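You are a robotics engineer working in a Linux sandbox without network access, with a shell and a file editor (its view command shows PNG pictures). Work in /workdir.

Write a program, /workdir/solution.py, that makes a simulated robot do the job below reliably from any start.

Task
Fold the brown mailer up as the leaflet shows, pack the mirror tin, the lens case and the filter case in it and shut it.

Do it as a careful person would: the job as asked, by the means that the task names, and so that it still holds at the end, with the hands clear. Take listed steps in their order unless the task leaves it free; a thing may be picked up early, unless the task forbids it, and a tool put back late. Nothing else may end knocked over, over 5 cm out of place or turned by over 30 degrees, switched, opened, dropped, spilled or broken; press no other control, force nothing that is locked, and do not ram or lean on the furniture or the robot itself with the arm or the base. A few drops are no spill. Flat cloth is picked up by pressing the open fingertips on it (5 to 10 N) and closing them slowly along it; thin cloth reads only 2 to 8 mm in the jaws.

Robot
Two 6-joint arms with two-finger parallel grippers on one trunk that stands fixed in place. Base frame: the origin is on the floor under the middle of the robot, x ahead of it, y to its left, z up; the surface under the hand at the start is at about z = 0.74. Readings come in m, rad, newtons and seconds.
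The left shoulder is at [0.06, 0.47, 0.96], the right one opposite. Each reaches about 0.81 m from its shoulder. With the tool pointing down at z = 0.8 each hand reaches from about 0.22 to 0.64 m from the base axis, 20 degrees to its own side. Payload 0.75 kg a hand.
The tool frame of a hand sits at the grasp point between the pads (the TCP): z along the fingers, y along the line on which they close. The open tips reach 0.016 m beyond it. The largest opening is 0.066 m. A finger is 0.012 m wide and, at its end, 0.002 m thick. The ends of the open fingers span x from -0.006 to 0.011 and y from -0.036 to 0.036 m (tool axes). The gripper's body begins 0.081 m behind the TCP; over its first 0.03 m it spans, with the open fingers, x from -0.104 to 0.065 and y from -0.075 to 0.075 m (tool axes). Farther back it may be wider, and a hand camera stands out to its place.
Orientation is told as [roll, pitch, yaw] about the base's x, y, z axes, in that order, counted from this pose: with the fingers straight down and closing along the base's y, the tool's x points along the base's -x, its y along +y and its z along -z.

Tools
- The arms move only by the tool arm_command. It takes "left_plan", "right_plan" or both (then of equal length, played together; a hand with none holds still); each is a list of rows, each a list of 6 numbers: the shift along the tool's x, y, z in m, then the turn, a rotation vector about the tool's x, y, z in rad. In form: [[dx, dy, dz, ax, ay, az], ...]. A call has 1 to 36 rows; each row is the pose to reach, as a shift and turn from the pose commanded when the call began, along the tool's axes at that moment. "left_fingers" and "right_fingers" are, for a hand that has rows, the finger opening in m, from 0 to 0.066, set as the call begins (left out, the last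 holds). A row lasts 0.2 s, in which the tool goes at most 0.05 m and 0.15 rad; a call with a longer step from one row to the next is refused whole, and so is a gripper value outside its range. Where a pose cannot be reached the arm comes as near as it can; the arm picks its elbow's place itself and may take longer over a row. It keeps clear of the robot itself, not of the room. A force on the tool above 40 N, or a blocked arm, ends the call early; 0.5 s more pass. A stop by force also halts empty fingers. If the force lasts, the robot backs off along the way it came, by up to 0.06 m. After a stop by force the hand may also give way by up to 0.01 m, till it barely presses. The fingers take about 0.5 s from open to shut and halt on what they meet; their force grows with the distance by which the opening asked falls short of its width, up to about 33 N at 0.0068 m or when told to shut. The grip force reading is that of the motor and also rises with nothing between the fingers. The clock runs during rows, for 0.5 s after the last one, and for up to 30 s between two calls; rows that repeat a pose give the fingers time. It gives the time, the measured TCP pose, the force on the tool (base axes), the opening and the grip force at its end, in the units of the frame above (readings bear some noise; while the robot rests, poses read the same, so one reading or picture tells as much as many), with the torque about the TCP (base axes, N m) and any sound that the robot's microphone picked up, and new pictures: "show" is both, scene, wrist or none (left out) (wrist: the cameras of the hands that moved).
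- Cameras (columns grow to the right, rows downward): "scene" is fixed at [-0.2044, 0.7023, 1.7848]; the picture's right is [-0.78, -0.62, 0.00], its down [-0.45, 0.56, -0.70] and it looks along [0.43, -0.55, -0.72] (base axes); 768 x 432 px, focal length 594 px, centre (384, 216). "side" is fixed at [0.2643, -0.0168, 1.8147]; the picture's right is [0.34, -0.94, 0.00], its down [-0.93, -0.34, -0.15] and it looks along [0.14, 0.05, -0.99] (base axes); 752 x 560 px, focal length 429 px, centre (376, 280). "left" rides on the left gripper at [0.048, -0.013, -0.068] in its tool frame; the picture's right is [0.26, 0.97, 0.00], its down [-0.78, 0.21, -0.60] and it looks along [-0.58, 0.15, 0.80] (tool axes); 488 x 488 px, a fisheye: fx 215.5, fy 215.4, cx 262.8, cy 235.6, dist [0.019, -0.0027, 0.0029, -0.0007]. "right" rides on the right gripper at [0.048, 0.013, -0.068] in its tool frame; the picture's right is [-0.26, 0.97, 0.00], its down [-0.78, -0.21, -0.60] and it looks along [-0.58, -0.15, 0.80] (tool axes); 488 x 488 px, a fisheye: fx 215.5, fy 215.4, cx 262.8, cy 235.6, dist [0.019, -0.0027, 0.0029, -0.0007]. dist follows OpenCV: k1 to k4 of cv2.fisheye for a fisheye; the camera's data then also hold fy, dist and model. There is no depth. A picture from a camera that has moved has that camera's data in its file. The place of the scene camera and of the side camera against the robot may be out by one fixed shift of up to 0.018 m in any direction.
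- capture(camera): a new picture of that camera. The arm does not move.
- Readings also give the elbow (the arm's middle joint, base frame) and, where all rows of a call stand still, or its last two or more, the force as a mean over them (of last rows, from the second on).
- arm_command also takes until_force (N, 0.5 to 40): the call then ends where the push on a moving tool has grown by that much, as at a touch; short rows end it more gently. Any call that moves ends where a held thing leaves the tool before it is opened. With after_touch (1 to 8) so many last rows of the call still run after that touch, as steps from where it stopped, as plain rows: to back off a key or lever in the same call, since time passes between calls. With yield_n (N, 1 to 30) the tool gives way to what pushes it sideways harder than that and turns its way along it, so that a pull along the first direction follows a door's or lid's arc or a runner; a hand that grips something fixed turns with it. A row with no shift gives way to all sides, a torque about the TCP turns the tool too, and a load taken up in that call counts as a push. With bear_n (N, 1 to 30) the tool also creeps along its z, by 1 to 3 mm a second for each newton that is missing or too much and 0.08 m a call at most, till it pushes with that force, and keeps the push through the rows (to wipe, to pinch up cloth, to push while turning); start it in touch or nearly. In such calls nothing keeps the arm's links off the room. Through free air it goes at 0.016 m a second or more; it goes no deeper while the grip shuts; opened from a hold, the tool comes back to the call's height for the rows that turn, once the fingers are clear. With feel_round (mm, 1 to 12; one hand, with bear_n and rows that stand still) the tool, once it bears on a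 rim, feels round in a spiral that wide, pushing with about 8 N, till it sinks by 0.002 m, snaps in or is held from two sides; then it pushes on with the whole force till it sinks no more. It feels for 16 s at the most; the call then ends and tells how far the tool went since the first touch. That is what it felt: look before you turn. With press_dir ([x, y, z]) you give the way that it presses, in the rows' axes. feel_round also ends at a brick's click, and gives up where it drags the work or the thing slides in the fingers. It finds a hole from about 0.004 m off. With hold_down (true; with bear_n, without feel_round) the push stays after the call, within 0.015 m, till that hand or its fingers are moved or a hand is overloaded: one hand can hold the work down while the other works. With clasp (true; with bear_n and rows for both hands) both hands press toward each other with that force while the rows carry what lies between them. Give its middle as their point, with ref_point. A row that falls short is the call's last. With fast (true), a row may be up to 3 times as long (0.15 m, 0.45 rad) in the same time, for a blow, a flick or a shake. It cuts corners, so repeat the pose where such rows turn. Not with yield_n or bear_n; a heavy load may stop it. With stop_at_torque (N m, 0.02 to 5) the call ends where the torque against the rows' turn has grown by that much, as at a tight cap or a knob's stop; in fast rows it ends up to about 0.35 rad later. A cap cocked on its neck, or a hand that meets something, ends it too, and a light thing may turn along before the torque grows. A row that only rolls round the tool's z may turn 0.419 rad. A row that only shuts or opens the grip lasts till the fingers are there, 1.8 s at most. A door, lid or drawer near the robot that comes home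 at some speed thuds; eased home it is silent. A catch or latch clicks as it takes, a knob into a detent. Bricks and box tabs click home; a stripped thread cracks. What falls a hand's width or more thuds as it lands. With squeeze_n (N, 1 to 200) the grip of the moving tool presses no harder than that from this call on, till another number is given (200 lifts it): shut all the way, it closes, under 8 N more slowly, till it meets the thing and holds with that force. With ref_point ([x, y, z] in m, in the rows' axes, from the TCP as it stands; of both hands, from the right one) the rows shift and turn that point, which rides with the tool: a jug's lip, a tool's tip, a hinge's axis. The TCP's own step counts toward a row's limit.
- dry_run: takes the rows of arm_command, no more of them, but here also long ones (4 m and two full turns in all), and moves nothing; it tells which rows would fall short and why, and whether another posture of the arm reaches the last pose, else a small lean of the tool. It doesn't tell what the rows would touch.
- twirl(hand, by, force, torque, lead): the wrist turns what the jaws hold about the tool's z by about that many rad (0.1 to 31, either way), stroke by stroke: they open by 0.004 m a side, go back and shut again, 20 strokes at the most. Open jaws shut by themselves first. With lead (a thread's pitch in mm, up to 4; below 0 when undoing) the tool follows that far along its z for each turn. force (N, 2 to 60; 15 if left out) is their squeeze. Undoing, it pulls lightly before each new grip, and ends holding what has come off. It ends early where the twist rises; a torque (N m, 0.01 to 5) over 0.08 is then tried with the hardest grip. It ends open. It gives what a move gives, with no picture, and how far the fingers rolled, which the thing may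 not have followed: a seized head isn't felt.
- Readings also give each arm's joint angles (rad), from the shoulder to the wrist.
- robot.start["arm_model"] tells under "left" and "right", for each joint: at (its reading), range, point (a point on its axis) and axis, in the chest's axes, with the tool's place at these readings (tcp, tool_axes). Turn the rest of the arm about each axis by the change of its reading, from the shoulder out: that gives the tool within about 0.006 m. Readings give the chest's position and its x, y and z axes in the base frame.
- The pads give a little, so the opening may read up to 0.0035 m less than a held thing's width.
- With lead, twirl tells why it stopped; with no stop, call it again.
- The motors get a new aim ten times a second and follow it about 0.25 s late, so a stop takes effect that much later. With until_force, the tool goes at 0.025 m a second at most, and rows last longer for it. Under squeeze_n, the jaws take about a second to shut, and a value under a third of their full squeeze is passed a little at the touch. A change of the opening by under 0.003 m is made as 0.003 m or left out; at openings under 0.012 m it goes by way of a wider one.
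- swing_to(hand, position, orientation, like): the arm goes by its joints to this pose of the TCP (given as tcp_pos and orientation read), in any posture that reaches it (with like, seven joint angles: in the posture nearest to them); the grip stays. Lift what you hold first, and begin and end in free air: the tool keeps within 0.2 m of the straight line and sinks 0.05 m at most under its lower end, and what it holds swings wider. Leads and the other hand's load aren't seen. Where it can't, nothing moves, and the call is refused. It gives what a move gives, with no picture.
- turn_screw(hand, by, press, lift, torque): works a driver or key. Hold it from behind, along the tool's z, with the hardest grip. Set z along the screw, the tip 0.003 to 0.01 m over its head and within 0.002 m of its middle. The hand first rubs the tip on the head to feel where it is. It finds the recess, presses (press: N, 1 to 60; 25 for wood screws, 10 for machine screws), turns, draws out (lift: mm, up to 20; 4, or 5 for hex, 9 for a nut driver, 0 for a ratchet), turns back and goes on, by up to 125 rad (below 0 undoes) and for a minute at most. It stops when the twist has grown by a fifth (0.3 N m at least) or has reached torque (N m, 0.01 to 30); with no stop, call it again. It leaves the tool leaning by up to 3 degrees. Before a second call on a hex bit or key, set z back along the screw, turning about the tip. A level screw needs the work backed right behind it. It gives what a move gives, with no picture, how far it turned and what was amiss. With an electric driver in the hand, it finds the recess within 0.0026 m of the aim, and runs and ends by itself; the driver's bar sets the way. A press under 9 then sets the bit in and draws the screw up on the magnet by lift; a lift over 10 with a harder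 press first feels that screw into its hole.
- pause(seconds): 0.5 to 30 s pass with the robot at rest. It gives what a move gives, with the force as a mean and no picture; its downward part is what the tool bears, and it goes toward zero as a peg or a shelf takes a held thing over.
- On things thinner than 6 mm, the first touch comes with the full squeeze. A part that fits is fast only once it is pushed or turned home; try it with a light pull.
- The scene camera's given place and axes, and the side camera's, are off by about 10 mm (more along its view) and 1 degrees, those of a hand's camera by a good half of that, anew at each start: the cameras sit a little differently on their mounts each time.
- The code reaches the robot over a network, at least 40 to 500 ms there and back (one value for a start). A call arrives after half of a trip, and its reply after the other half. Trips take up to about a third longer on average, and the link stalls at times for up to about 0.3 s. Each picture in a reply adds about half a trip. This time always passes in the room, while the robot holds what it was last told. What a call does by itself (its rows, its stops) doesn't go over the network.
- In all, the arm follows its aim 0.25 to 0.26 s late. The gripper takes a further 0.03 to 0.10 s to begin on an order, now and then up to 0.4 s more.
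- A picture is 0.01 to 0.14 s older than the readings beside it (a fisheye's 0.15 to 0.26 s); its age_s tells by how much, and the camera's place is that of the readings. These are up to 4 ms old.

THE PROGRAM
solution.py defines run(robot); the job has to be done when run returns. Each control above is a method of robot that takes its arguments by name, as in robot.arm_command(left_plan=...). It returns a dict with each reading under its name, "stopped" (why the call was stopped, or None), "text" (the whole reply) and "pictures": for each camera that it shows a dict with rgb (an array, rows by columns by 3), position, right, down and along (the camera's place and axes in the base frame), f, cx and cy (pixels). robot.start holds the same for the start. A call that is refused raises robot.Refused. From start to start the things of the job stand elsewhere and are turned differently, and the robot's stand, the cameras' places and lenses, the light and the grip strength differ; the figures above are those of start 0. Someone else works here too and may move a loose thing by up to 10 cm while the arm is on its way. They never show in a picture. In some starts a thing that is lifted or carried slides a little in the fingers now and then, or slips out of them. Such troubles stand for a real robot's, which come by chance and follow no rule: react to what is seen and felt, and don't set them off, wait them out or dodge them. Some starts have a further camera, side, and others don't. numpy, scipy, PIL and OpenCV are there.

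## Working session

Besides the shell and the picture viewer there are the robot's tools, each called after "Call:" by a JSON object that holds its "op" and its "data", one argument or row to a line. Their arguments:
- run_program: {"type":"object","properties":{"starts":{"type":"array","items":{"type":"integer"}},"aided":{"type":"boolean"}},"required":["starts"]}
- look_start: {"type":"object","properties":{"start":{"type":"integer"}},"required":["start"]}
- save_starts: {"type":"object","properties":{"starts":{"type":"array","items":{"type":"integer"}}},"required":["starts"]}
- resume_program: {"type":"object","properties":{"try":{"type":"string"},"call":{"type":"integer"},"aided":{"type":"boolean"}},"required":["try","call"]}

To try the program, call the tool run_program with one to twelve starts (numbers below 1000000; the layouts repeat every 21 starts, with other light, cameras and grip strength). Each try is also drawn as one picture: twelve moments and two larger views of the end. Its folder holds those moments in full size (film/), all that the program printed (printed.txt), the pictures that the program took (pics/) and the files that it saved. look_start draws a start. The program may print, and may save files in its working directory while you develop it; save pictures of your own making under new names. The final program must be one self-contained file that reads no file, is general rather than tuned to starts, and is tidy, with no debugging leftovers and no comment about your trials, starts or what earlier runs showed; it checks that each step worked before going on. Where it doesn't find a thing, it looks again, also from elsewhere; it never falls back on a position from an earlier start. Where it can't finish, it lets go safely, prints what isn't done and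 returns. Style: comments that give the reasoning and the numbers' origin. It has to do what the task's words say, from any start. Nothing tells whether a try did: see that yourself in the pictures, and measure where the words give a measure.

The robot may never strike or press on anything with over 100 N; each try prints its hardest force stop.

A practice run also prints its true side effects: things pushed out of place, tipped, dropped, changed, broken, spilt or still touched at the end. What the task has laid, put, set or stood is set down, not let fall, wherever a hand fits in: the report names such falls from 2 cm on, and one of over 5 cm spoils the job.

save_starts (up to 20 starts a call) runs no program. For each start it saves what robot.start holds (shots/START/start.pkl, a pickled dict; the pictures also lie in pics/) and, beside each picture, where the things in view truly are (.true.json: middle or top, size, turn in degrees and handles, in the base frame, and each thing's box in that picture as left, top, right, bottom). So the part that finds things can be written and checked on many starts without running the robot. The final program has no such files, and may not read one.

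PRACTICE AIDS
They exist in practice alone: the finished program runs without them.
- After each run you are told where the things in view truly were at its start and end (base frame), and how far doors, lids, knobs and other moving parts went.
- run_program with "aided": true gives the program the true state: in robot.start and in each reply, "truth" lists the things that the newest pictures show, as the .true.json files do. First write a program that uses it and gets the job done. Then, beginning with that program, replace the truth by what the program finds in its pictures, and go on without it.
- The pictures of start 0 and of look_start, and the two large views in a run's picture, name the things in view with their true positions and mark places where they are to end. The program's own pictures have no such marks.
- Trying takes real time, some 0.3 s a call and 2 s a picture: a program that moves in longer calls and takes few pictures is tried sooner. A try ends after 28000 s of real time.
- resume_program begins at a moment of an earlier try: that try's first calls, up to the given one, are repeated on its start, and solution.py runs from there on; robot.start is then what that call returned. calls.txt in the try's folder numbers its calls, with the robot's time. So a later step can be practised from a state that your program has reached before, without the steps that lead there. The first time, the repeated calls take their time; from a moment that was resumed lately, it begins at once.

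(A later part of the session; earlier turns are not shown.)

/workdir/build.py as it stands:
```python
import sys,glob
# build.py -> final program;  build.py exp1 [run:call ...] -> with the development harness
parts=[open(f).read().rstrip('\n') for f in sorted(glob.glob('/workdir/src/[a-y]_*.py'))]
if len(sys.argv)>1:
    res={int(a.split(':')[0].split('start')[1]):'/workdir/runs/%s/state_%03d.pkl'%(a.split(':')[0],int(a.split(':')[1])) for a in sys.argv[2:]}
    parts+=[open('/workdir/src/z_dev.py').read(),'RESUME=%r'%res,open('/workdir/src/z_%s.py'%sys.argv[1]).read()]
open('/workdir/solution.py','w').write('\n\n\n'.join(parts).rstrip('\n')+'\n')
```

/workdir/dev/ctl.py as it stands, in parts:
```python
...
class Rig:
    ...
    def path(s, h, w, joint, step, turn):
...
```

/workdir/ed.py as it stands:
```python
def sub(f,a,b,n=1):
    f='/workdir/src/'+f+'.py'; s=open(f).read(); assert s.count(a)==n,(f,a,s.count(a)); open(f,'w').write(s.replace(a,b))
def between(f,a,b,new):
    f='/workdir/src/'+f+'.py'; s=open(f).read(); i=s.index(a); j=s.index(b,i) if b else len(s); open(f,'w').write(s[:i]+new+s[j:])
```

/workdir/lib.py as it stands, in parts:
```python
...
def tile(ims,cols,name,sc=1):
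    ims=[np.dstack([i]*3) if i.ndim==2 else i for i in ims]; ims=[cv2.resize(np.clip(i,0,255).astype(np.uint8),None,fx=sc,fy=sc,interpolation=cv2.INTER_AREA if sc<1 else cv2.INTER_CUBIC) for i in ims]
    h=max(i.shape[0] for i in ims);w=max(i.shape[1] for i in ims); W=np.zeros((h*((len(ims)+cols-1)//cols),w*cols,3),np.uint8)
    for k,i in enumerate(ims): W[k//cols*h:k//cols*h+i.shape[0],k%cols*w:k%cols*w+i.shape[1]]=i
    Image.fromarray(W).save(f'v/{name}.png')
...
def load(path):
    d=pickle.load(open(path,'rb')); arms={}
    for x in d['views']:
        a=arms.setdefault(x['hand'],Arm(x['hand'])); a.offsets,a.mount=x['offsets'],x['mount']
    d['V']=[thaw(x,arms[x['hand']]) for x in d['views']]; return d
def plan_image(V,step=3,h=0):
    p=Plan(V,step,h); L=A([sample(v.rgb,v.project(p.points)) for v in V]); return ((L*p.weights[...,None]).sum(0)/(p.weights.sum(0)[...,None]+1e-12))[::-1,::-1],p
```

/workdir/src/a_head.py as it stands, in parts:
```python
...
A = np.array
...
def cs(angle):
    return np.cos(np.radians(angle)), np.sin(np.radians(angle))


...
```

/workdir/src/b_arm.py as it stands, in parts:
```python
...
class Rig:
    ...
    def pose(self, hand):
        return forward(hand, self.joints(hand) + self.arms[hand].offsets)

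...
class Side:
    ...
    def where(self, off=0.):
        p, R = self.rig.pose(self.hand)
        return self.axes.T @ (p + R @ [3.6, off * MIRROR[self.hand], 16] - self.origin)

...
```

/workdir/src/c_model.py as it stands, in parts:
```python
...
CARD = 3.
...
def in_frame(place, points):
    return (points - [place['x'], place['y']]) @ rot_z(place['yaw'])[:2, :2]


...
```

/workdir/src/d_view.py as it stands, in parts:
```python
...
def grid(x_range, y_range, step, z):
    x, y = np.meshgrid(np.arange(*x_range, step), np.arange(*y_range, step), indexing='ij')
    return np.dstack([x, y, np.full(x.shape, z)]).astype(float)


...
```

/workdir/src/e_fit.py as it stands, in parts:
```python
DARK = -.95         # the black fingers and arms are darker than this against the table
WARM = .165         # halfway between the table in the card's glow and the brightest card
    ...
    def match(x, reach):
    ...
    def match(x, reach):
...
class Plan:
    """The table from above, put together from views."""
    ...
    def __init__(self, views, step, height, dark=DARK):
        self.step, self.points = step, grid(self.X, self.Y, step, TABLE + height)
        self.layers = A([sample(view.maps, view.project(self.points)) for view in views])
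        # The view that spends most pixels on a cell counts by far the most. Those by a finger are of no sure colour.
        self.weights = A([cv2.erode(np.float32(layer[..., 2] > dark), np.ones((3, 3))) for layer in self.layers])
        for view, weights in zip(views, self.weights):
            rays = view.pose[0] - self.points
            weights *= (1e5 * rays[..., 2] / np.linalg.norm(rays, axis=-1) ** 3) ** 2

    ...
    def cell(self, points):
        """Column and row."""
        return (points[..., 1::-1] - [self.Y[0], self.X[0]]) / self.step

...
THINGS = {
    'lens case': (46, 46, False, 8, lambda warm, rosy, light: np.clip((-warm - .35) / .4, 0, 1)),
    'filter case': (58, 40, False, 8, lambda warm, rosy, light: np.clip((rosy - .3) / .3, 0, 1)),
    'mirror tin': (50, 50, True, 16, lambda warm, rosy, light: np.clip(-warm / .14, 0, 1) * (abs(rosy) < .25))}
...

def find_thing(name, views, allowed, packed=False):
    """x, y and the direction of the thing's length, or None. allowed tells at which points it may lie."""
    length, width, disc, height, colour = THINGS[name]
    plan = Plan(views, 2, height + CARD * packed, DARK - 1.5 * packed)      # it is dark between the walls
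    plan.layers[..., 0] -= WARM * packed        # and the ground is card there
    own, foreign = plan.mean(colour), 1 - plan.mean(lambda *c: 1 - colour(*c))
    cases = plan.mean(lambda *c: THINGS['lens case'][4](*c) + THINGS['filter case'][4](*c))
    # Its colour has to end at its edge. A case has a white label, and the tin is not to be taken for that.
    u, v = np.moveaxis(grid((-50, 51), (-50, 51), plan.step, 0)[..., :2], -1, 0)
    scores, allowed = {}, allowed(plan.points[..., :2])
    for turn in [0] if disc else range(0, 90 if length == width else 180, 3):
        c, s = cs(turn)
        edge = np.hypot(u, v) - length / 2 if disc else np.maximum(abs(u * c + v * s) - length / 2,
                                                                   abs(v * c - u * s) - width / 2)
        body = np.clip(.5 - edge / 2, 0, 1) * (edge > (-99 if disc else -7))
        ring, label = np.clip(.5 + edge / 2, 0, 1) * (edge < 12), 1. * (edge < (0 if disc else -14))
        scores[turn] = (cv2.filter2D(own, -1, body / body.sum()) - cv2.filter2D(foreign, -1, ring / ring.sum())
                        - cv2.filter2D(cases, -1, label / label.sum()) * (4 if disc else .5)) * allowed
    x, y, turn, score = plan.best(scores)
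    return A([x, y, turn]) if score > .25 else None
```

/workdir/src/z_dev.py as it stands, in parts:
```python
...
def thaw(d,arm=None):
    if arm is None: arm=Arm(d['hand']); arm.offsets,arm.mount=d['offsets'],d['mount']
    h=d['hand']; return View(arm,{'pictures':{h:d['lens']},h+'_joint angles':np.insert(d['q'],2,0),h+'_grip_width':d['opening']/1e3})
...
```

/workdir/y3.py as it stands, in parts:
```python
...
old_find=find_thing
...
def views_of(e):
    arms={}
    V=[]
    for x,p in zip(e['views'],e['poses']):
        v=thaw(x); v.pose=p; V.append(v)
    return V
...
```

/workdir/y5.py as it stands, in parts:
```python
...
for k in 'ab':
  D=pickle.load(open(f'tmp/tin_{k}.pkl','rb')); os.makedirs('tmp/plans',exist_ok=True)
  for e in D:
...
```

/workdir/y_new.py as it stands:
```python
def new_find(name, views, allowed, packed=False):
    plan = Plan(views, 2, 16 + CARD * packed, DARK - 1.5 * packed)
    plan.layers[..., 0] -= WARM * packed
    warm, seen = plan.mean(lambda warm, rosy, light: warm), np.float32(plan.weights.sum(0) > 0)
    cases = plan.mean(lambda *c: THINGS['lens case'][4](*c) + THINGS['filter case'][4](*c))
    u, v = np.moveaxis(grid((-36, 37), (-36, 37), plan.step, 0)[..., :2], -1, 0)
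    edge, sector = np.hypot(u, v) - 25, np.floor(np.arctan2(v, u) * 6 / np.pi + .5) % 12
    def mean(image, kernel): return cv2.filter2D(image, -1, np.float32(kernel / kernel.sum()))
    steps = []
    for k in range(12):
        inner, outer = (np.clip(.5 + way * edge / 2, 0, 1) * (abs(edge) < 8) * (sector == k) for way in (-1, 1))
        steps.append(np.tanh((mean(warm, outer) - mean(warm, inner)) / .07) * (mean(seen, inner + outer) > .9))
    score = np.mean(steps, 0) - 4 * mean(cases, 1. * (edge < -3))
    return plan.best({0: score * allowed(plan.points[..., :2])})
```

```bash
cd /workdir; cat > y10.py <<'E'
from lib import *
import sys
u, v = np.moveaxis(grid((-50, 51), (-50, 51), 2, 0)[..., :2], -1, 0)
edge = np.hypot(u, v) - 25
body, ring, label = np.clip(.5 - edge / 2, 0, 1), np.clip(.5 + edge / 2, 0, 1) * (edge < 12), 1.*(edge<0)
def mean(image, kernel): return cv2.filter2D(image, -1, np.float32(kernel / kernel.sum()))
def variants(M):
    warm,light,seen,cases=(M[k] for k in ('warm','light','seen','cases')); out={}
    sb,sr=mean(seen,body),mean(seen,ring); pen=4*mean(cases,label)
    ground=mean(warm,ring)/np.maximum(sr,.01); step=ground-mean(warm,body)/np.maximum(sb,.01); sd=np.sqrt(np.maximum(mean(warm*warm,ring)/np.maximum(sr,.01)-ground**2,0))
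    ok=np.minimum(sb,sr)
    for a,k in ((.12,5),(.1,8),(.08,8),(.08,12)):
        out[f'{a}_{k}']=(np.tanh(step/a)-k*sd)*(ok>.6)-pen
    out['ratio']=np.clip(step,0,1)/(np.abs(step)+.02+2*sd)*(ok>.6)-pen
    out['soft']=(np.tanh(step/.08)-8*sd)*ok-pen
    return out
exec(open('y7.py').read().split('return out\n')[1])
E
time python3 y10.py
```

```text
survey 0.12_5 true [0.53 0.57 0.58 0.65 0.75] false [0.2  0.32 0.36 0.37]
    T [('072_start55_survey_075', 0.53), ('060_start37_survey_103', 0.56), ('058_start12_survey_106', 0.57)]
    F [('059_start20_survey_093', 0.37, [258.0, 172.0]), ('058_start16_survey_098', 0.36, [252.0, 162.0]), ('058_start12_survey_106', 0.36, [252.0, 166.0])]
survey 0.1_8 true [0.53 0.58 0.6  0.66 0.77] false [0.14 0.18 0.24 0.29]
    T [('072_start55_survey_075', 0.53), ('058_start12_survey_106', 0.58), ('059_start12_survey_106', 0.58)]
    F [('060_start27_survey_018', 0.29, [404.0, 638.0]), ('058_start17_survey_098', 0.25, [192.0, -226.0]), ('072_start57_survey_061', 0.24, [192.0, -228.0])]
survey 0.08_8 true [0.62 0.66 0.69 0.73 0.83] false [0.2  0.28 0.34 0.39]
    T [('072_start55_survey_075', 0.62), ('059_start12_survey_106', 0.66), ('058_start12_survey_106', 0.66)]
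    F [('060_start27_survey_018', 0.39, [404.0, 638.0]), ('058_start17_survey_098', 0.34, [192.0, -226.0]), ('072_start57_survey_061', 0.34, [192.0, -228.0])]
survey 0.08_12 true [0.52 0.57 0.59 0.65 0.77] false [0.15 0.17 0.2  0.25]
    T [('072_start55_survey_075', 0.52), ('059_start12_survey_106', 0.57), ('058_start12_survey_106', 0.57)]
    F [('060_start27_survey_018', 0.25, [404.0, 638.0]), ('060_start27_survey_073', 0.21, [318.0, -76.0]), ('072_start51_survey_018', 0.2, [466.0, 718.0])]
survey ratio true [0.57 0.6  0.63 0.66 0.74] false [0.36 0.4  0.42 0.44]
    T [('072_start55_survey_075', 0.57), ('059_start12_survey_106', 0.6), ('058_start12_survey_106', 0.6)]
    F [('059_start20_survey_093', 0.44, [258.0, 174.0]), ('060_start27_survey_073', 0.42, [318.0, -76.0]), ('060_start27_survey_018', 0.42, [404.0, 638.0])]
survey soft true [0.62 0.66 0.69 0.73 0.83] false [0.2  0.27 0.32 0.34]
    T [('072_start55_survey_075', 0.62), ('059_start12_survey_106', 0.66), ('058_start12_survey_106', 0.66)]
    F [('058_start17_survey_098', 0.34, [192.0, -226.0]), ('072_start57_survey_061', 0.34, [192.0, -228.0]), ('072_start51_survey_018', 0.32, [466.0, 718.0])]
hover 0.12_5 true [0.57 0.59 0.62 0.66 0.77] false [0.08 0.21 0.31 0.41]
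    T [('072_start55_hover_333', 0.57), ('058_start13_hover_363', 0.57), ('072_start58_hover_328', 0.6)]
    F [('060_start34_hover_387', 0.41, [390.0, 410.0]), ('072_start55_hover_333', 0.37, [384.0, 408.0]), ('060_start25_hover_035', 0.35, [322.0, 380.0])]
hover 0.1_8 true [0.54 0.59 0.62 0.68 0.78] false [0.03 0.14 0.24 0.45]
    T [('058_start13_hover_363', 0.54), ('072_start58_hover_328', 0.59), ('060_start27_hover_384', 0.59)]
    F [('060_start34_hover_387', 0.45, [390.0, 410.0]), ('072_start55_hover_333', 0.42, [384.0, 408.0]), ('060_start25_hover_035', 0.4, [320.0, 376.0])]
hover 0.08_8 true [0.61 0.67 0.7  0.75 0.83] false [0.07 0.21 0.32 0.53]
    T [('058_start13_hover_363', 0.61), ('060_start27_hover_384', 0.66), ('072_start58_hover_328', 0.67)]
    F [('060_start34_hover_387', 0.53, [390.0, 410.0]), ('072_start55_hover_333', 0.52, [384.0, 408.0]), ('060_start25_hover_035', 0.5, [320.0, 376.0])]
hover 0.08_12 true [0.47 0.56 0.61 0.67 0.77] false [0.03 0.1  0.26 0.48]
    T [('058_start13_hover_363', 0.47), ('060_start27_hover_384', 0.55), ('072_start58_hover_328', 0.56)]
    F [('072_start55_hover_333', 0.48, [392.0, 406.0]), ('060_start34_hover_387', 0.48, [390.0, 410.0]), ('060_start25_hover_035', 0.47, [320.0, 376.0])]
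hover ratio true [0.56 0.6  0.63 0.67 0.74] false [0.27 0.36 0.42 0.53]
    T [('058_start13_hover_363', 0.56), ('060_start27_hover_384', 0.6), ('072_start58_hover_328', 0.6)]
    F [('060_start25_hover_035', 0.53, [320.0, 376.0]), ('072_start55_hover_333', 0.48, [392.0, 406.0]), ('060_start34_hover_387', 0.46, [390.0, 410.0])]
hover soft true [0.6  0.63 0.69 0.75 0.82] false [0.09 0.19 0.25 0.36]
    T [('069_start24_hover_413', 0.6), ('058_start13_hover_363', 0.6), ('059_start1_hover_449', 0.64)]
    F [('072_start57_hover_356', 0.36, [782.0, -592.0]), ('072_start57_hover_379', 0.32, [258.0, 530.0]), ('069_start26_hover_022', 0.28, [352.0, -260.0])]
real	0m15.233s
user	0m14.286s
sys	0m0.583s
```

```bash
cd /workdir; cat > y11.py <<'E'
from y3 import *
D=pickle.load(open('tmp/tin_a.pkl','rb')); seen=set(); ims=[]
for e in D:
    if e['kind']!='inside' or e['run'] in seen: continue
    V=views_of(e); m=e['mailer']; seen.add(e['run'])
    plan=Plan(V,2,16+CARD,DARK-1.5); w=plan.layers[0][...,0]; P=plan.points[...,:2]; inside=np.all(abs(in_frame(m,P))<[75,42],-1)
    th=old_find('mirror tin',V,lambda p: np.all(abs(in_frame(m,p))<[68,34],-1),True)
    s=''
    if th is not None:
        r=np.linalg.norm(P-th[:2],axis=-1); s='rim %s core %.2f'%(np.percentile(w[(r>18)&(r<23)],[10,50,90]).round(2),w[r<10].mean()); inside&=r>28
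    v=V[0]; lg=np.log(v.rgb+8); ref=(lg[...,0]-lg[...,2]-v.maps[...,0]).mean()
    print(e['run'],v.arm.hand,'ref %.2f'%ref,'floor',np.percentile(w[inside],[10,50,90]).round(2),s)
    if e['run'][-2:] in ('57','52','54','58'): ims.append(v.rgb)
tile(ims,4,'a',.8)
E
python3 y11.py
```

```text
069_start22 right ref 0.28 floor [0.25 0.28 0.37] rim [-0.26 -0.11 -0.04] core -0.18
069_start23 left ref 0.21 floor [0.28 0.31 0.45] rim [-0.15 -0.09 -0.02] core -0.15
069_start24 right ref 0.23 floor [0.28 0.3  0.37] 
069_start26 right ref 0.24 floor [0.26 0.29 0.39] rim [-0.2  -0.11 -0.04] core -0.16
069_start30 right ref 0.26 floor [0.27 0.29 0.42] rim [-0.17 -0.11 -0.04] core -0.14
069_start31 right ref 0.22 floor [0.26 0.29 0.38] rim [-0.16 -0.1  -0.04] core -0.15
069_start32 right ref 0.20 floor [0.26 0.28 0.37] rim [-0.15 -0.11 -0.07] core -0.15
069_start35 right ref 0.23 floor [0.26 0.29 0.38] rim [-0.17 -0.11 -0.04] core -0.15
069_start36 right ref 0.19 floor [0.25 0.28 0.38] rim [-0.15 -0.12 -0.07] core -0.15
069_start40 right ref 0.13 floor [0.26 0.29 0.36] rim [-0.13 -0.1  -0.05] core -0.14
071_start42 left ref 0.30 floor [0.26 0.29 0.38] rim [-0.15 -0.09 -0.01] core -0.14
071_start47 right ref 0.21 floor [0.27 0.29 0.38] rim [-0.21 -0.12 -0.06] core -0.15
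072_start51 right ref 0.18 floor [0.25 0.28 0.36] rim [-0.14 -0.1  -0.05] core -0.14
072_start52 right ref 0.25 floor [0.28 0.31 0.42] rim [-0.21 -0.11 -0.05] core -0.19
072_start53 left ref 0.17 floor [0.38 0.41 0.51] rim [-0.05 -0.    0.05] core -0.10
072_start54 right ref 0.10 floor [0.26 0.29 0.38] rim [-0.14 -0.11 -0.06] core -0.14
072_start55 left ref 0.26 floor [0.28 0.31 0.41] rim [-0.14 -0.08 -0.01] core -0.14
072_start56 right ref 0.27 floor [0.27 0.3  0.37] rim [-0.22 -0.12 -0.03] core -0.17
072_start57 left ref 0.09 floor [0.39 0.41 0.46] 
072_start58 right ref 0.32 floor [0.28 0.3  0.37] 
072_start59 left ref 0.28 floor [0.27 0.29 0.4 ] rim [-0.14 -0.1  -0.03] core -0.15
072_start60 left ref 0.22 floor [0.26 0.3  0.41] rim [-0.14 -0.1  -0.03] core -0.14
```

View /workdir/v/a.png

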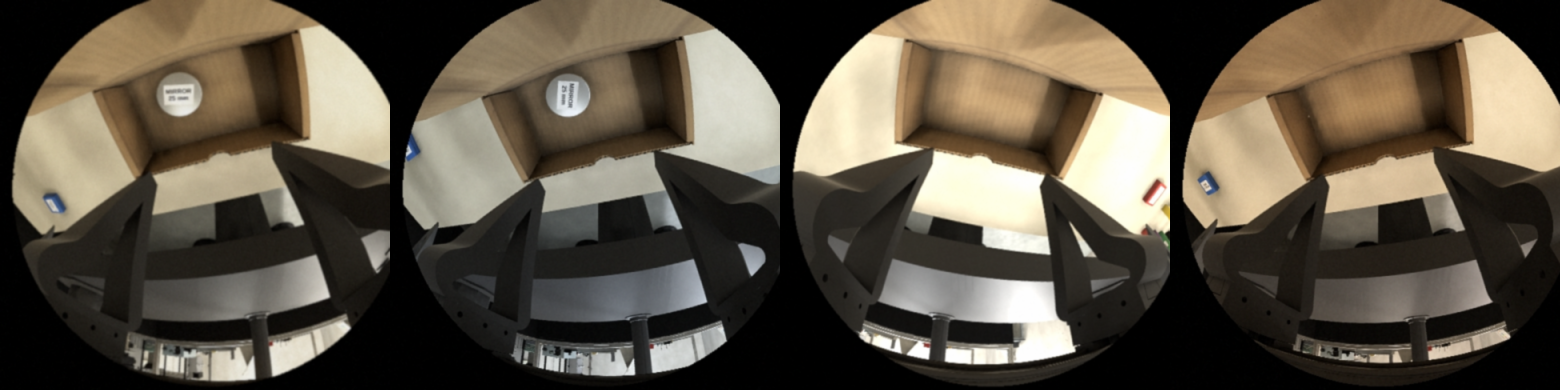

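```bash
cd /workdir; python3 - <<'E'
from ed import *
between('e_fit','def find_thing(name, views, allowed, packed=False):','    return A([x, y, turn]) if score > .25 else None','''def spread_over(image, kernel):
    """At each cell, the image's mean under the kernel."""
    return cv2.filter2D(image, -1, kernel / kernel.sum())


def cool_patches(plan, body, ring):
    """How clearly the body is cooler than an even ring of ground round it, from 0 to 1, whatever the ground's colour."""
    seen, warm = plan.mean(lambda *colours: 1), plan.mean(lambda warm, rosy, light: warm)
    body_seen, ring_seen = (spread_over(seen, kernel) + 1e-3 for kernel in (body, ring))
    ground = spread_over(warm, ring) / ring_seen
    uneven = np.sqrt(np.maximum(spread_over(warm ** 2, ring) / ring_seen - ground ** 2, 0))
    # Grey metal is about .13 cooler than the table, which varies by .02; the leaflet's print varies by .06 and more.
    step = ground - spread_over(warm, body) / body_seen
    return (np.tanh(step / .08) - 8 * uneven) * np.minimum(body_seen, ring_seen)


def find_thing(name, views, allowed, packed=False):
    """x, y and the direction of the thing's length, or None. allowed tells at which points it may lie."""
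    length, width, disc, height, colour = THINGS[name]
    plan = Plan(views, 2, height + CARD * packed, DARK - 1.5 * packed)      # it is dark between the walls
    plan.layers[..., 0] -= WARM * packed        # and the ground is card there
    own, foreign = plan.mean(colour), 1 - plan.mean(lambda *c: 1 - colour(*c))
    cases = plan.mean(lambda *c: THINGS['lens case'][4](*c) + THINGS['filter case'][4](*c))
    # Its colour has to end at its edge. A case has a white label, and the tin is not to be taken for that.
    u, v = np.moveaxis(grid((-50, 51), (-50, 51), plan.step, 0)[..., :2], -1, 0)
    scores, allowed = {}, allowed(plan.points[..., :2])
    for turn in [0] if disc else range(0, 90 if length == width else 180, 3):
        c, s = cs(turn)
        edge = np.hypot(u, v) - length / 2 if disc else np.maximum(abs(u * c + v * s) - length / 2,
                                                                   abs(v * c - u * s) - width / 2)
        body = np.clip(.5 - edge / 2, 0, 1) * (edge > (-99 if disc else -7))
        ring, label = np.clip(.5 + edge / 2, 0, 1) * (edge < 12), 1. * (edge < (0 if disc else -14))
        score = spread_over(own, body) - spread_over(foreign, ring)
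        if disc and not packed:
            # White paper is as cool as the tin and glare bleaches the table, so out here more is asked of the match.
            score = np.maximum(score - .27, cool_patches(plan, body, ring) - .17)
        scores[turn] = (score - spread_over(cases, label) * (4 if disc else .5)) * allowed
    x, y, turn, score = plan.best(scores)
''')
E
tail -32 src/e_fit.py; cat ed.py
cat > y12.py <<'E'
from lib import *
import sys
last={}
_b=Plan.best
def best(s,sc): r=_b(s,sc); last['s']=sc; return r
Plan.best=best
new_find=find_thing
t=open('src_072/e_fit.py').read(); exec(t[t.index('def find_thing'):].replace('def find_thing','def old_find'))
P=grid(Plan.X,Plan.Y,2,0)[...,:2]; res=[]
for k in 'ab':
  D=pickle.load(open(f'tmp/tin_{k}.pkl','rb'))
  for e in D:
    if e['kind']=='inside': continue
    V=[]
    for x,p in zip(e['views'],e['poses']): v=thaw(x); v.pose=p; V.append(v)
    allowed=in_reach if e['kind']=='survey' else (lambda p: np.linalg.norm(p-V[0].pose[0][:2],axis=-1)<190)
    for name in ([e['name']] if e['kind']=='hover' else THINGS):
        if e['T'][name] is None: continue
        t=A(e['T'][name]['centre'][:2])*1e3; dist=np.linalg.norm(P-t,axis=-1); ok=allowed(P)
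        row=dict(f=e['run']+' '+e['f'],kind=e['kind'],name=name,present=bool((ok&(dist<3)).any()))
        for key,fn in (('new',new_find),('old',old_find))[:1+(name=='mirror tin')]:
            fn(name,V,allowed); s=np.max(list(last['s'].values()),0)
            a=np.where(dist<20,s,-9); b=np.where((dist>45)&ok,s,-9); ia,ib=(np.unravel_index(x.argmax(),x.shape) for x in (a,b)); row[key]=(a[ia],P[ia],b[ib],P[ib],P[ia]-t)
        res.append(row)
  del D
pickle.dump(res,open('tmp/res.pkl','wb'))
for name in THINGS:
  for kind in ('survey','hover'):
    rs=[r for r in res if r['kind']==kind and r['name']==name]; pr=[r for r in rs if r['present']]; key='new'
    print(name,kind,len(pr),'true',np.percentile([r[key][0] for r in pr],[0,2,10,50,100]).round(2),'false',np.percentile([r[key][2] for r in rs],[50,90,98,100]).round(2))
    print('    T',[(r['f'],round(float(r[key][0]),2)) for r in sorted(pr,key=lambda r:r[key][0])[:3]])
    print('    F',[(r['f'],round(float(r[key][2]),2),r[key][3].tolist()) for r in sorted(rs,key=lambda r:-r[key][2])[:3]])
    if name=='mirror tin': print('    shift',np.percentile([np.linalg.norm(r['old'][1]-r['new'][1]) for r in pr if r['old'][0]>.3],[50,80,90,98,100]).round(1))
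E
time python3 y12.py
```

```text
    seen, warm = plan.mean(lambda *colours: 1), plan.mean(lambda warm, rosy, light: warm)
    body_seen, ring_seen = (spread_over(seen, kernel) + 1e-3 for kernel in (body, ring))
    ground = spread_over(warm, ring) / ring_seen
    uneven = np.sqrt(np.maximum(spread_over(warm ** 2, ring) / ring_seen - ground ** 2, 0))
    # Grey metal is about .13 cooler than the table, which varies by .02; the leaflet's print varies by .06 and more.
    step = ground - spread_over(warm, body) / body_seen
    return (np.tanh(step / .08) - 8 * uneven) * np.minimum(body_seen, ring_seen)


def find_thing(name, views, allowed, packed=False):
    """x, y and the direction of the thing's length, or None. allowed tells at which points it may lie."""
    length, width, disc, height, colour = THINGS[name]
    plan = Plan(views, 2, height + CARD * packed, DARK - 1.5 * packed)      # it is dark between the walls
    plan.layers[..., 0] -= WARM * packed        # and the ground is card there
    own, foreign = plan.mean(colour), 1 - plan.mean(lambda *c: 1 - colour(*c))
    cases = plan.mean(lambda *c: THINGS['lens case'][4](*c) + THINGS['filter case'][4](*c))
    # Its colour has to end at its edge. A case has a white label, and the tin is not to be taken for that.
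    u, v = np.moveaxis(grid((-50, 51), (-50, 51), plan.step, 0)[..., :2], -1, 0)
    scores, allowed = {}, allowed(plan.points[..., :2])
    for turn in [0] if disc else range(0, 90 if length == width else 180, 3):
        c, s = cs(turn)
        edge = np.hypot(u, v) - length / 2 if disc else np.maximum(abs(u * c + v * s) - length / 2,
                                                                   abs(v * c - u * s) - width / 2)
        body = np.clip(.5 - edge / 2, 0, 1) * (edge > (-99 if disc else -7))
        ring, label = np.clip(.5 + edge / 2, 0, 1) * (edge < 12), 1. * (edge < (0 if disc else -14))
        score = spread_over(own, body) - spread_over(foreign, ring)
        if disc and not packed:
            # White paper is as cool as the tin and glare bleaches the table, so out here more is asked of the match.
            score = np.maximum(score - .27, cool_patches(plan, body, ring) - .17)
        scores[turn] = (score - spread_over(cases, label) * (4 if disc else .5)) * allowed
    x, y, turn, score = plan.best(scores)
    return A([x, y, turn]) if score > .25 else None
def sub(f,a,b,n=1):
    f='/workdir/src/'+f+'.py'; s=open(f).read(); assert s.count(a)==n,(f,a,s.count(a)); open(f,'w').write(s.replace(a,b))
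def between(f,a,b,new):
    f='/workdir/src/'+f+'.py'; s=open(f).read(); i=s.index(a); j=s.index(b,i) if b else len(s); open(f,'w').write(s[:i]+new+s[j:])
Still running in the background as job /tmp/bash_jobs.1000/40da91d06d37 (pid 13612).
```

```bash
tail -22 /tmp/bash_jobs.1000/40da91d06d37/stdout; cat /tmp/bash_jobs.1000/40da91d06d37/stderr
```

```text
def between(f,a,b,new):
    f='/workdir/src/'+f+'.py'; s=open(f).read(); i=s.index(a); j=s.index(b,i) if b else len(s); open(f,'w').write(s[:i]+new+s[j:])
lens case survey 102 true [0.27 0.34 0.43 0.58 0.73] false [0.11 0.18 0.21 0.23]
    T [('072_start52 survey_063.pkl', 0.27), ('069_start31 survey_078.pkl', 0.31), ('058_start10 survey_085.pkl', 0.34)]
    F [('069_start24 survey_085.pkl', 0.23, [276.0, 490.0]), ('072_start57 survey_061.pkl', 0.21, [312.0, 490.0]), ('058_start14 survey_101.pkl', 0.21, [386.0, 336.0])]
lens case hover 74 true [0.58 0.63 0.75 0.83 0.93] false [0.14 0.23 0.25 0.27]
    T [('071_start42 hover_020.pkl', 0.58), ('060_start21 hover_022.pkl', 0.6), ('059_start8 hover_022.pkl', 0.67)]
    F [('059_start18 hover_022.pkl', 0.27, [482.0, 348.0]), ('069_start30 hover_412.pkl', 0.26, [436.0, 360.0]), ('069_start24 hover_440.pkl', 0.25, [278.0, 494.0])]
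filter case survey 102 true [0.17 0.28 0.36 0.5  0.69] false [0.14 0.19 0.25 0.27]
    T [('058_start13 survey_096.pkl', 0.17), ('059_start18 survey_018.pkl', 0.27), ('059_start13 survey_018.pkl', 0.28)]
    F [('069_start36 survey_075.pkl', 0.27, [252.0, -484.0]), ('072_start57 survey_061.pkl', 0.25, [250.0, -484.0]), ('072_start57 survey_018.pkl', 0.25, [250.0, -486.0])]
filter case hover 96 true [0.51 0.68 0.72 0.77 0.85] false [0.17 0.18 0.21 0.25]
    T [('069_start32 hover_046.pkl', 0.51), ('058_start8 hover_046.pkl', 0.59), ('060_start21 hover_432.pkl', 0.69)]
    F [('058_start10 hover_047.pkl', 0.25, [388.0, -332.0]), ('069_start35 hover_461.pkl', 0.21, [380.0, -414.0]), ('072_start56 hover_395.pkl', 0.21, [380.0, -416.0])]
mirror tin survey 102 true [0.45 0.49 0.52 0.56 0.66] false [0.08 0.17 0.2  0.2 ]
    T [('072_start55 survey_075.pkl', 0.45), ('059_start12 survey_106.pkl', 0.49), ('058_start12 survey_106.pkl', 0.49)]
    F [('069_start30 survey_073.pkl', 0.2, [662.0, -496.0]), ('058_start8 survey_018.pkl', 0.2, [672.0, -498.0]), ('059_start8 survey_018.pkl', 0.2, [672.0, -500.0])]
    shift [0.  0.  2.  2.  2.8]
mirror tin hover 87 true [0.43 0.46 0.52 0.58 0.66] false [-0.05  0.07  0.13  0.18]
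    T [('069_start24 hover_413.pkl', 0.43), ('058_start13 hover_363.pkl', 0.43), ('059_start1 hover_449.pkl', 0.47)]
    F [('072_start57 hover_356.pkl', 0.18, [782.0, -592.0]), ('069_start31 hover_035.pkl', 0.13, [210.0, 64.0]), ('072_start52 hover_031.pkl', 0.13, [210.0, 64.0])]
    shift [0. 0. 2. 2. 2.]

real	14m54.768s
user	14m42.512s
sys	0m19.851s
```

```bash
cd /workdir; cat > y13.py <<'E'
from lib import *
ims=[]
for run,f,name,c in [('072_start52','survey_063','lens case',None),('069_start31','survey_078','lens case',None),('058_start13','survey_096','filter case',None),('059_start18','survey_018','filter case',None),('059_start13','survey_018','filter case',None),
   ('069_start24','survey_085','lens case',(276,490)),('072_start57','survey_061','lens case',(312,490)),('069_start36','survey_075','filter case',(252,-484)),('072_start57','survey_061','filter case',(250,-484)),('058_start14','survey_101','lens case',(386,336))]:
    d=load(f'runs/{run}/{f}.pkl'); V=d['V']; t=A(d['T'][name]['centre'][:2])*1e3 if c is None else A(c)
    im,p=plan_image(V,2,8); im=np.pad(im[::-1,::-1],((60,60),(60,60),(0,0))); j,i=np.round(p.cell(t)).astype(int)
    im=cv2.resize(im[i:i+121,j:j+121][::-1,::-1].astype(np.uint8),None,fx=2.5,fy=2.5); cv2.putText(im,'%s %s %.0f %.0f'%(run[-2:],name[:4],*t),(2,14),0,.5,(255,0,255),1); ims.append(im)
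tile(ims,5,'a')
R=pickle.load(open('tmp/res.pkl','rb'))
for name in ('lens case','filter case'):
    rs=[r for r in R if r['kind']=='survey' and r['name']==name and r['present']]
    print(name,[(r['f'],round(float(r['new'][0]),2),round(float(r['new'][2]),2)) for r in sorted(rs,key=lambda r:r['new'][0]-r['new'][2])[:5]])
    print(np.percentile([r['new'][1] for r in rs],[0,100],axis=0))
E
python3 y13.py
```

```text
lens case [('072_start52 survey_063.pkl', 0.27, 0.08), ('069_start31 survey_078.pkl', 0.31, 0.09), ('058_start10 survey_085.pkl', 0.34, 0.1), ('058_start10 survey_018.pkl', 0.34, 0.06), ('072_start56 survey_083.pkl', 0.44, 0.16)]
[[252. 122.]
 [600. 510.]]
filter case [('069_start36 survey_075.pkl', 0.35, 0.27), ('058_start13 survey_096.pkl', 0.17, 0.08), ('072_start51 survey_018.pkl', 0.33, 0.23), ('072_start57 survey_061.pkl', 0.38, 0.25), ('058_start9 survey_018.pkl', 0.36, 0.23)]
[[ 250. -416.]
 [ 582. -150.]]
```

View /workdir/v/a.png

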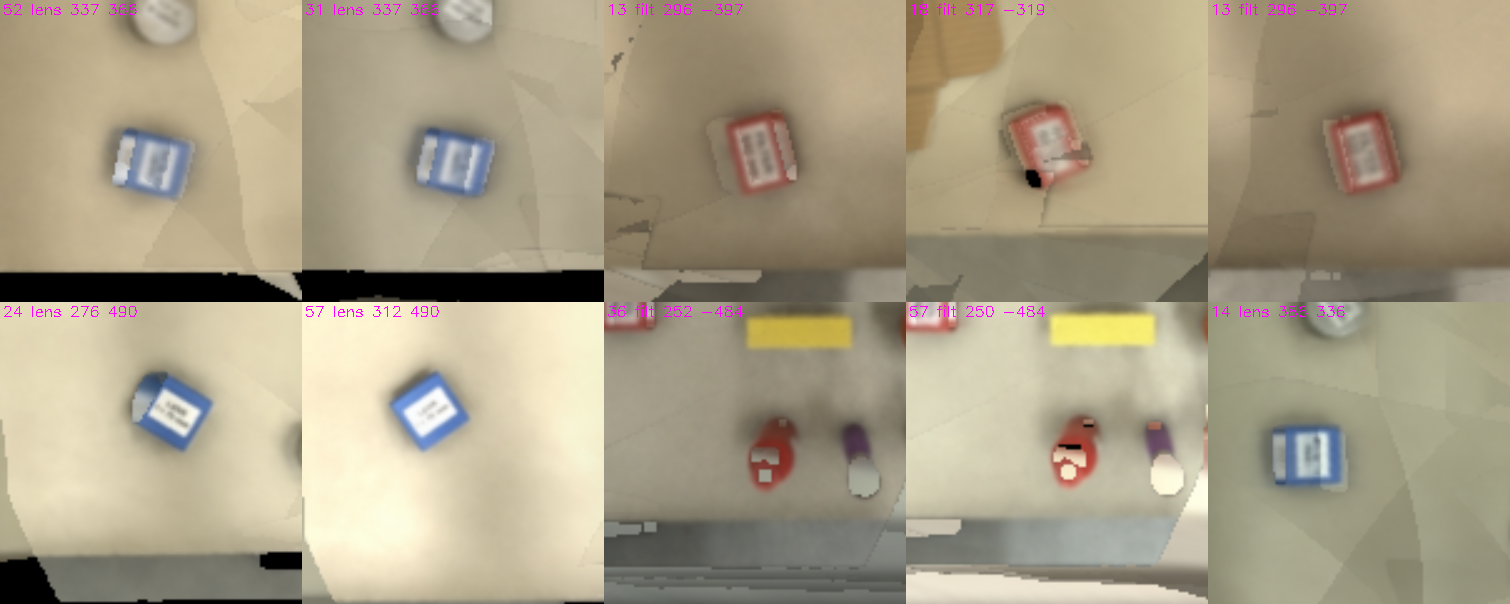

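```bash
cd /workdir; python3 - <<'E'
from ed import *
sub('e_fit','''        self.weights = A([cv2.erode(np.float32(layer[..., 2] > dark), np.ones((3, 3))) for layer in self.layers])
''','''        # A case's shaded side is as dark as a finger, but blue or red.
        warm, rosy, light = np.moveaxis(self.layers, -1, 0)
        clear = light > np.where((warm < -.55) | (rosy > .45), dark - 1, dark)
        self.weights = A([cv2.erode(np.float32(cells), np.ones((3, 3))) for cells in clear])
''')
import pickle,os
os.makedirs('tmp/ex',exist_ok=True)
for k in 'ab':
    for e in pickle.load(open(f'tmp/tin_{k}.pkl','rb')): pickle.dump(e,open(f"tmp/ex/{e['run']}_{e['f']}",'wb'))
    os.remove(f'tmp/tin_{k}.pkl')
E
cat > y14.py <<'E'
from lib import *
import sys
cv2.setNumThreads(1)
last={}
_b=Plan.best
def best(s,sc): r=_b(s,sc); last['s']=sc; last['r']=r; return r
Plan.best=best
P=grid(Plan.X,Plan.Y,2,0)[...,:2]; res=[]
for f in sorted(glob.glob('tmp/ex/*'))[int(sys.argv[1])::2]:
    if 'inside' in f: continue
    e=pickle.load(open(f,'rb')); V=[]
    for x,p in zip(e['views'],e['poses']): v=thaw(x); v.pose=p; V.append(v)
    allowed=in_reach if e['kind']=='survey' else (lambda p: np.linalg.norm(p-V[0].pose[0][:2],axis=-1)<190)
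    for name in ([e['name']] if e['kind']=='hover' else THINGS):
        if e['T'][name] is None: continue
        t=A(e['T'][name]['centre'][:2])*1e3; dist=np.linalg.norm(P-t,axis=-1); ok=allowed(P)
        row=dict(f=e['run']+' '+e['f'],kind=e['kind'],name=name,present=bool((ok&(dist<3)).any()))
        find_thing(name,V,allowed); s=np.max(list(last['s'].values()),0)
        a=np.where(dist<20,s,-9); b=np.where((dist>70)&ok,s,-9); ia,ib=(np.unravel_index(x.argmax(),x.shape) for x in (a,b)); row['new']=(a[ia],P[ia],b[ib],P[ib],P[ia]-t,last['r'][2]-e['T'][name]['yaw'])
        res.append(row)
pickle.dump(res,open(f'tmp/res{sys.argv[1]}.pkl','wb'))
E
cat > y15.py <<'E'
from lib import *
res=sum((pickle.load(open(f'tmp/res{k}.pkl','rb')) for k in '01'),[]); old={(r['f'],r['name']):r['new'] for r in pickle.load(open('tmp/res.pkl','rb'))}
for name in THINGS:
  for kind in ('survey','hover'):
    rs=[r for r in res if r['kind']==kind and r['name']==name]; pr=[r for r in rs if r['present']]; key='new'
    print(name,kind,len(pr),'true',np.percentile([r[key][0] for r in pr],[0,2,10,50,100]).round(2),'false',np.percentile([r[key][2] for r in rs],[50,90,98,100]).round(2))
    print('    T',[(r['f'],round(float(r[key][0]),2)) for r in sorted(pr,key=lambda r:r[key][0])[:3]])
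    print('    F',[(r['f'],round(float(r[key][2]),2),r[key][3].tolist()) for r in sorted(rs,key=lambda r:-r[key][2])[:3]])
    print('    shift',np.percentile([np.linalg.norm(old[r['f'],name][1]-r['new'][1]) for r in pr],[50,80,90,98,100]).round(1),'turn',np.percentile([abs((r['new'][5]+45)%90-45) for r in pr],[50,90,100]).round(1))
E
(OMP_NUM_THREADS=1 python3 y14.py 0 & OMP_NUM_THREADS=1 python3 y14.py 1; wait); python3 y15.py
```

```text
lens case survey 102 true [0.37 0.4  0.48 0.62 0.73] false [0. 0. 0. 0.]
    T [('072_start52 survey_063.pkl', 0.37), ('058_start10 survey_018.pkl', 0.38), ('072_start59 survey_078.pkl', 0.4)]
    F [('059_start19 survey_018.pkl', 0.0, [222.0, 398.0]), ('060_start33 survey_106.pkl', 0.0, [510.0, 412.0]), ('069_start36 survey_075.pkl', 0.0, [352.0, 588.0])]
    shift [0. 2. 2. 4. 4.] turn [ 2.  3. 11.]
lens case hover 74 true [0.63 0.67 0.76 0.83 0.93] false [0. 0. 0. 0.]
    T [('060_start21 hover_022.pkl', 0.63), ('071_start42 hover_020.pkl', 0.65), ('059_start8 hover_022.pkl', 0.68)]
    F [('058_start12 hover_445.pkl', 0.0, [408.0, 286.0]), ('071_start42 hover_354.pkl', 0.0, [504.0, 254.0]), ('072_start58 hover_374.pkl', 0.0, [324.0, 264.0])]
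    shift [0. 0. 0. 0. 2.] turn [1. 3. 3.]
filter case survey 102 true [0.31 0.37 0.43 0.52 0.68] false [0.   0.09 0.12 0.18]
    T [('058_start13 survey_096.pkl', 0.31), ('060_start27 survey_073.pkl', 0.35), ('060_start21 survey_018.pkl', 0.37)]
    F [('069_start32 survey_018.pkl', 0.18, [214.0, -518.0]), ('072_start53 survey_018.pkl', 0.13, [210.0, -518.0]), ('069_start30 survey_073.pkl', 0.12, [246.0, -518.0])]
    shift [0.  2.  2.  2.8 4. ] turn [1. 2. 5.]
filter case hover 96 true [0.56 0.68 0.72 0.77 0.85] false [0.   0.09 0.14 0.24]
    T [('069_start32 hover_046.pkl', 0.56), ('058_start8 hover_046.pkl', 0.67), ('060_start21 hover_432.pkl', 0.69)]
    F [('069_start26 hover_460.pkl', 0.24, [298.0, -512.0]), ('071_start47 hover_387.pkl', 0.24, [300.0, -510.0]), ('072_start55 hover_393.pkl', 0.13, [284.0, -582.0])]
    shift [0. 0. 0. 0. 6.] turn [1. 2. 4.]
mirror tin survey 102 true [0.45 0.49 0.52 0.56 0.66] false [0.08 0.17 0.2  0.2 ]
    T [('072_start55 survey_075.pkl', 0.45), ('059_start12 survey_106.pkl', 0.49), ('058_start12 survey_106.pkl', 0.49)]
    F [('069_start30 survey_073.pkl', 0.2, [662.0, -496.0]), ('058_start8 survey_018.pkl', 0.2, [672.0, -498.0]), ('059_start8 survey_018.pkl', 0.2, [672.0, -500.0])]
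    shift [0. 0. 0. 0. 0.] turn [17. 42. 45.]
mirror tin hover 87 true [0.43 0.46 0.52 0.58 0.66] false [-0.05  0.06  0.13  0.18]
    T [('069_start24 hover_413.pkl', 0.43), ('058_start13 hover_363.pkl', 0.43), ('059_start1 hover_449.pkl', 0.47)]
    F [('072_start57 hover_356.pkl', 0.18, [782.0, -592.0]), ('069_start31 hover_035.pkl', 0.13, [210.0, 64.0]), ('072_start52 hover_031.pkl', 0.13, [210.0, 64.0])]
    shift [0. 0. 0. 0. 0.] turn [21. 43. 45.]
```

```bash
cd /workdir; python3 - <<'E'
from ed import *
sub('e_fit','if score > .25 else None','if score > .28 else None')
E
cat > y16.py <<'E'
from lib import *
import sys
cv2.setNumThreads(1)
last={}
_b=Plan.best
def best(s,sc): r=_b(s,sc); last['r']=r; return r
Plan.best=best
for f in sorted(glob.glob('tmp/ex/*inside*'))[int(sys.argv[1])::2]:
    e=pickle.load(open(f,'rb')); V=[]
    for x,p in zip(e['views'],e['poses']): v=thaw(x); v.pose=p; V.append(v)
    for name in THINGS:
        if e['T'][name] is None: continue
        t=A(e['T'][name]['centre'][:2])*1e3; there=np.all(abs(in_frame(e['mailer'],t))<[75,42])
        find_thing(name,V,lambda p: np.all(abs(in_frame(e['mailer'],p))<[68,34],-1),True)
        print(name[:4],int(there),'%.2f'%last['r'][3],'%.0f'%np.linalg.norm(t-last['r'][:2]),os.path.basename(f))
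E
(OMP_NUM_THREADS=1 python3 y16.py 0 > tmp/i0.txt & OMP_NUM_THREADS=1 python3 y16.py 1 > tmp/i1.txt; wait); for n in lens filt mirr; do echo $n; cat tmp/i[01].txt | grep "^$n 1" | sort -k3n | head -3;  cat tmp/i[01].txt | grep "^$n 0" | sort -k3n | tail -2; done; python3 build.py exp1; cp -r src src_073
```

```text
lens
lens 1 0.62 6 072_start53_inside_395.pkl
lens 1 0.63 6 072_start53_inside_370.pkl
lens 1 0.63 6 072_start53_inside_380.pkl
lens 0 0.03 365 072_start58_inside_363.pkl
lens 0 0.03 397 069_start22_inside_406.pkl
filt
filt 1 0.61 4 060_start33_inside_477.pkl
filt 1 0.66 11 058_start10_inside_471.pkl
filt 1 0.66 9 060_start21_inside_448.pkl
filt 0 0.02 313 072_start57_inside_321.pkl
filt 0 0.02 320 072_start53_inside_345.pkl
mirr
mirr 1 0.81 1 060_start33_inside_477.pkl
mirr 1 0.84 1 060_start33_inside_460.pkl
mirr 1 0.85 2 060_start33_inside_434.pkl
mirr 0 0.00 514 072_start57_inside_394.pkl
mirr 0 0.00 521 072_start57_inside_404.pkl
```

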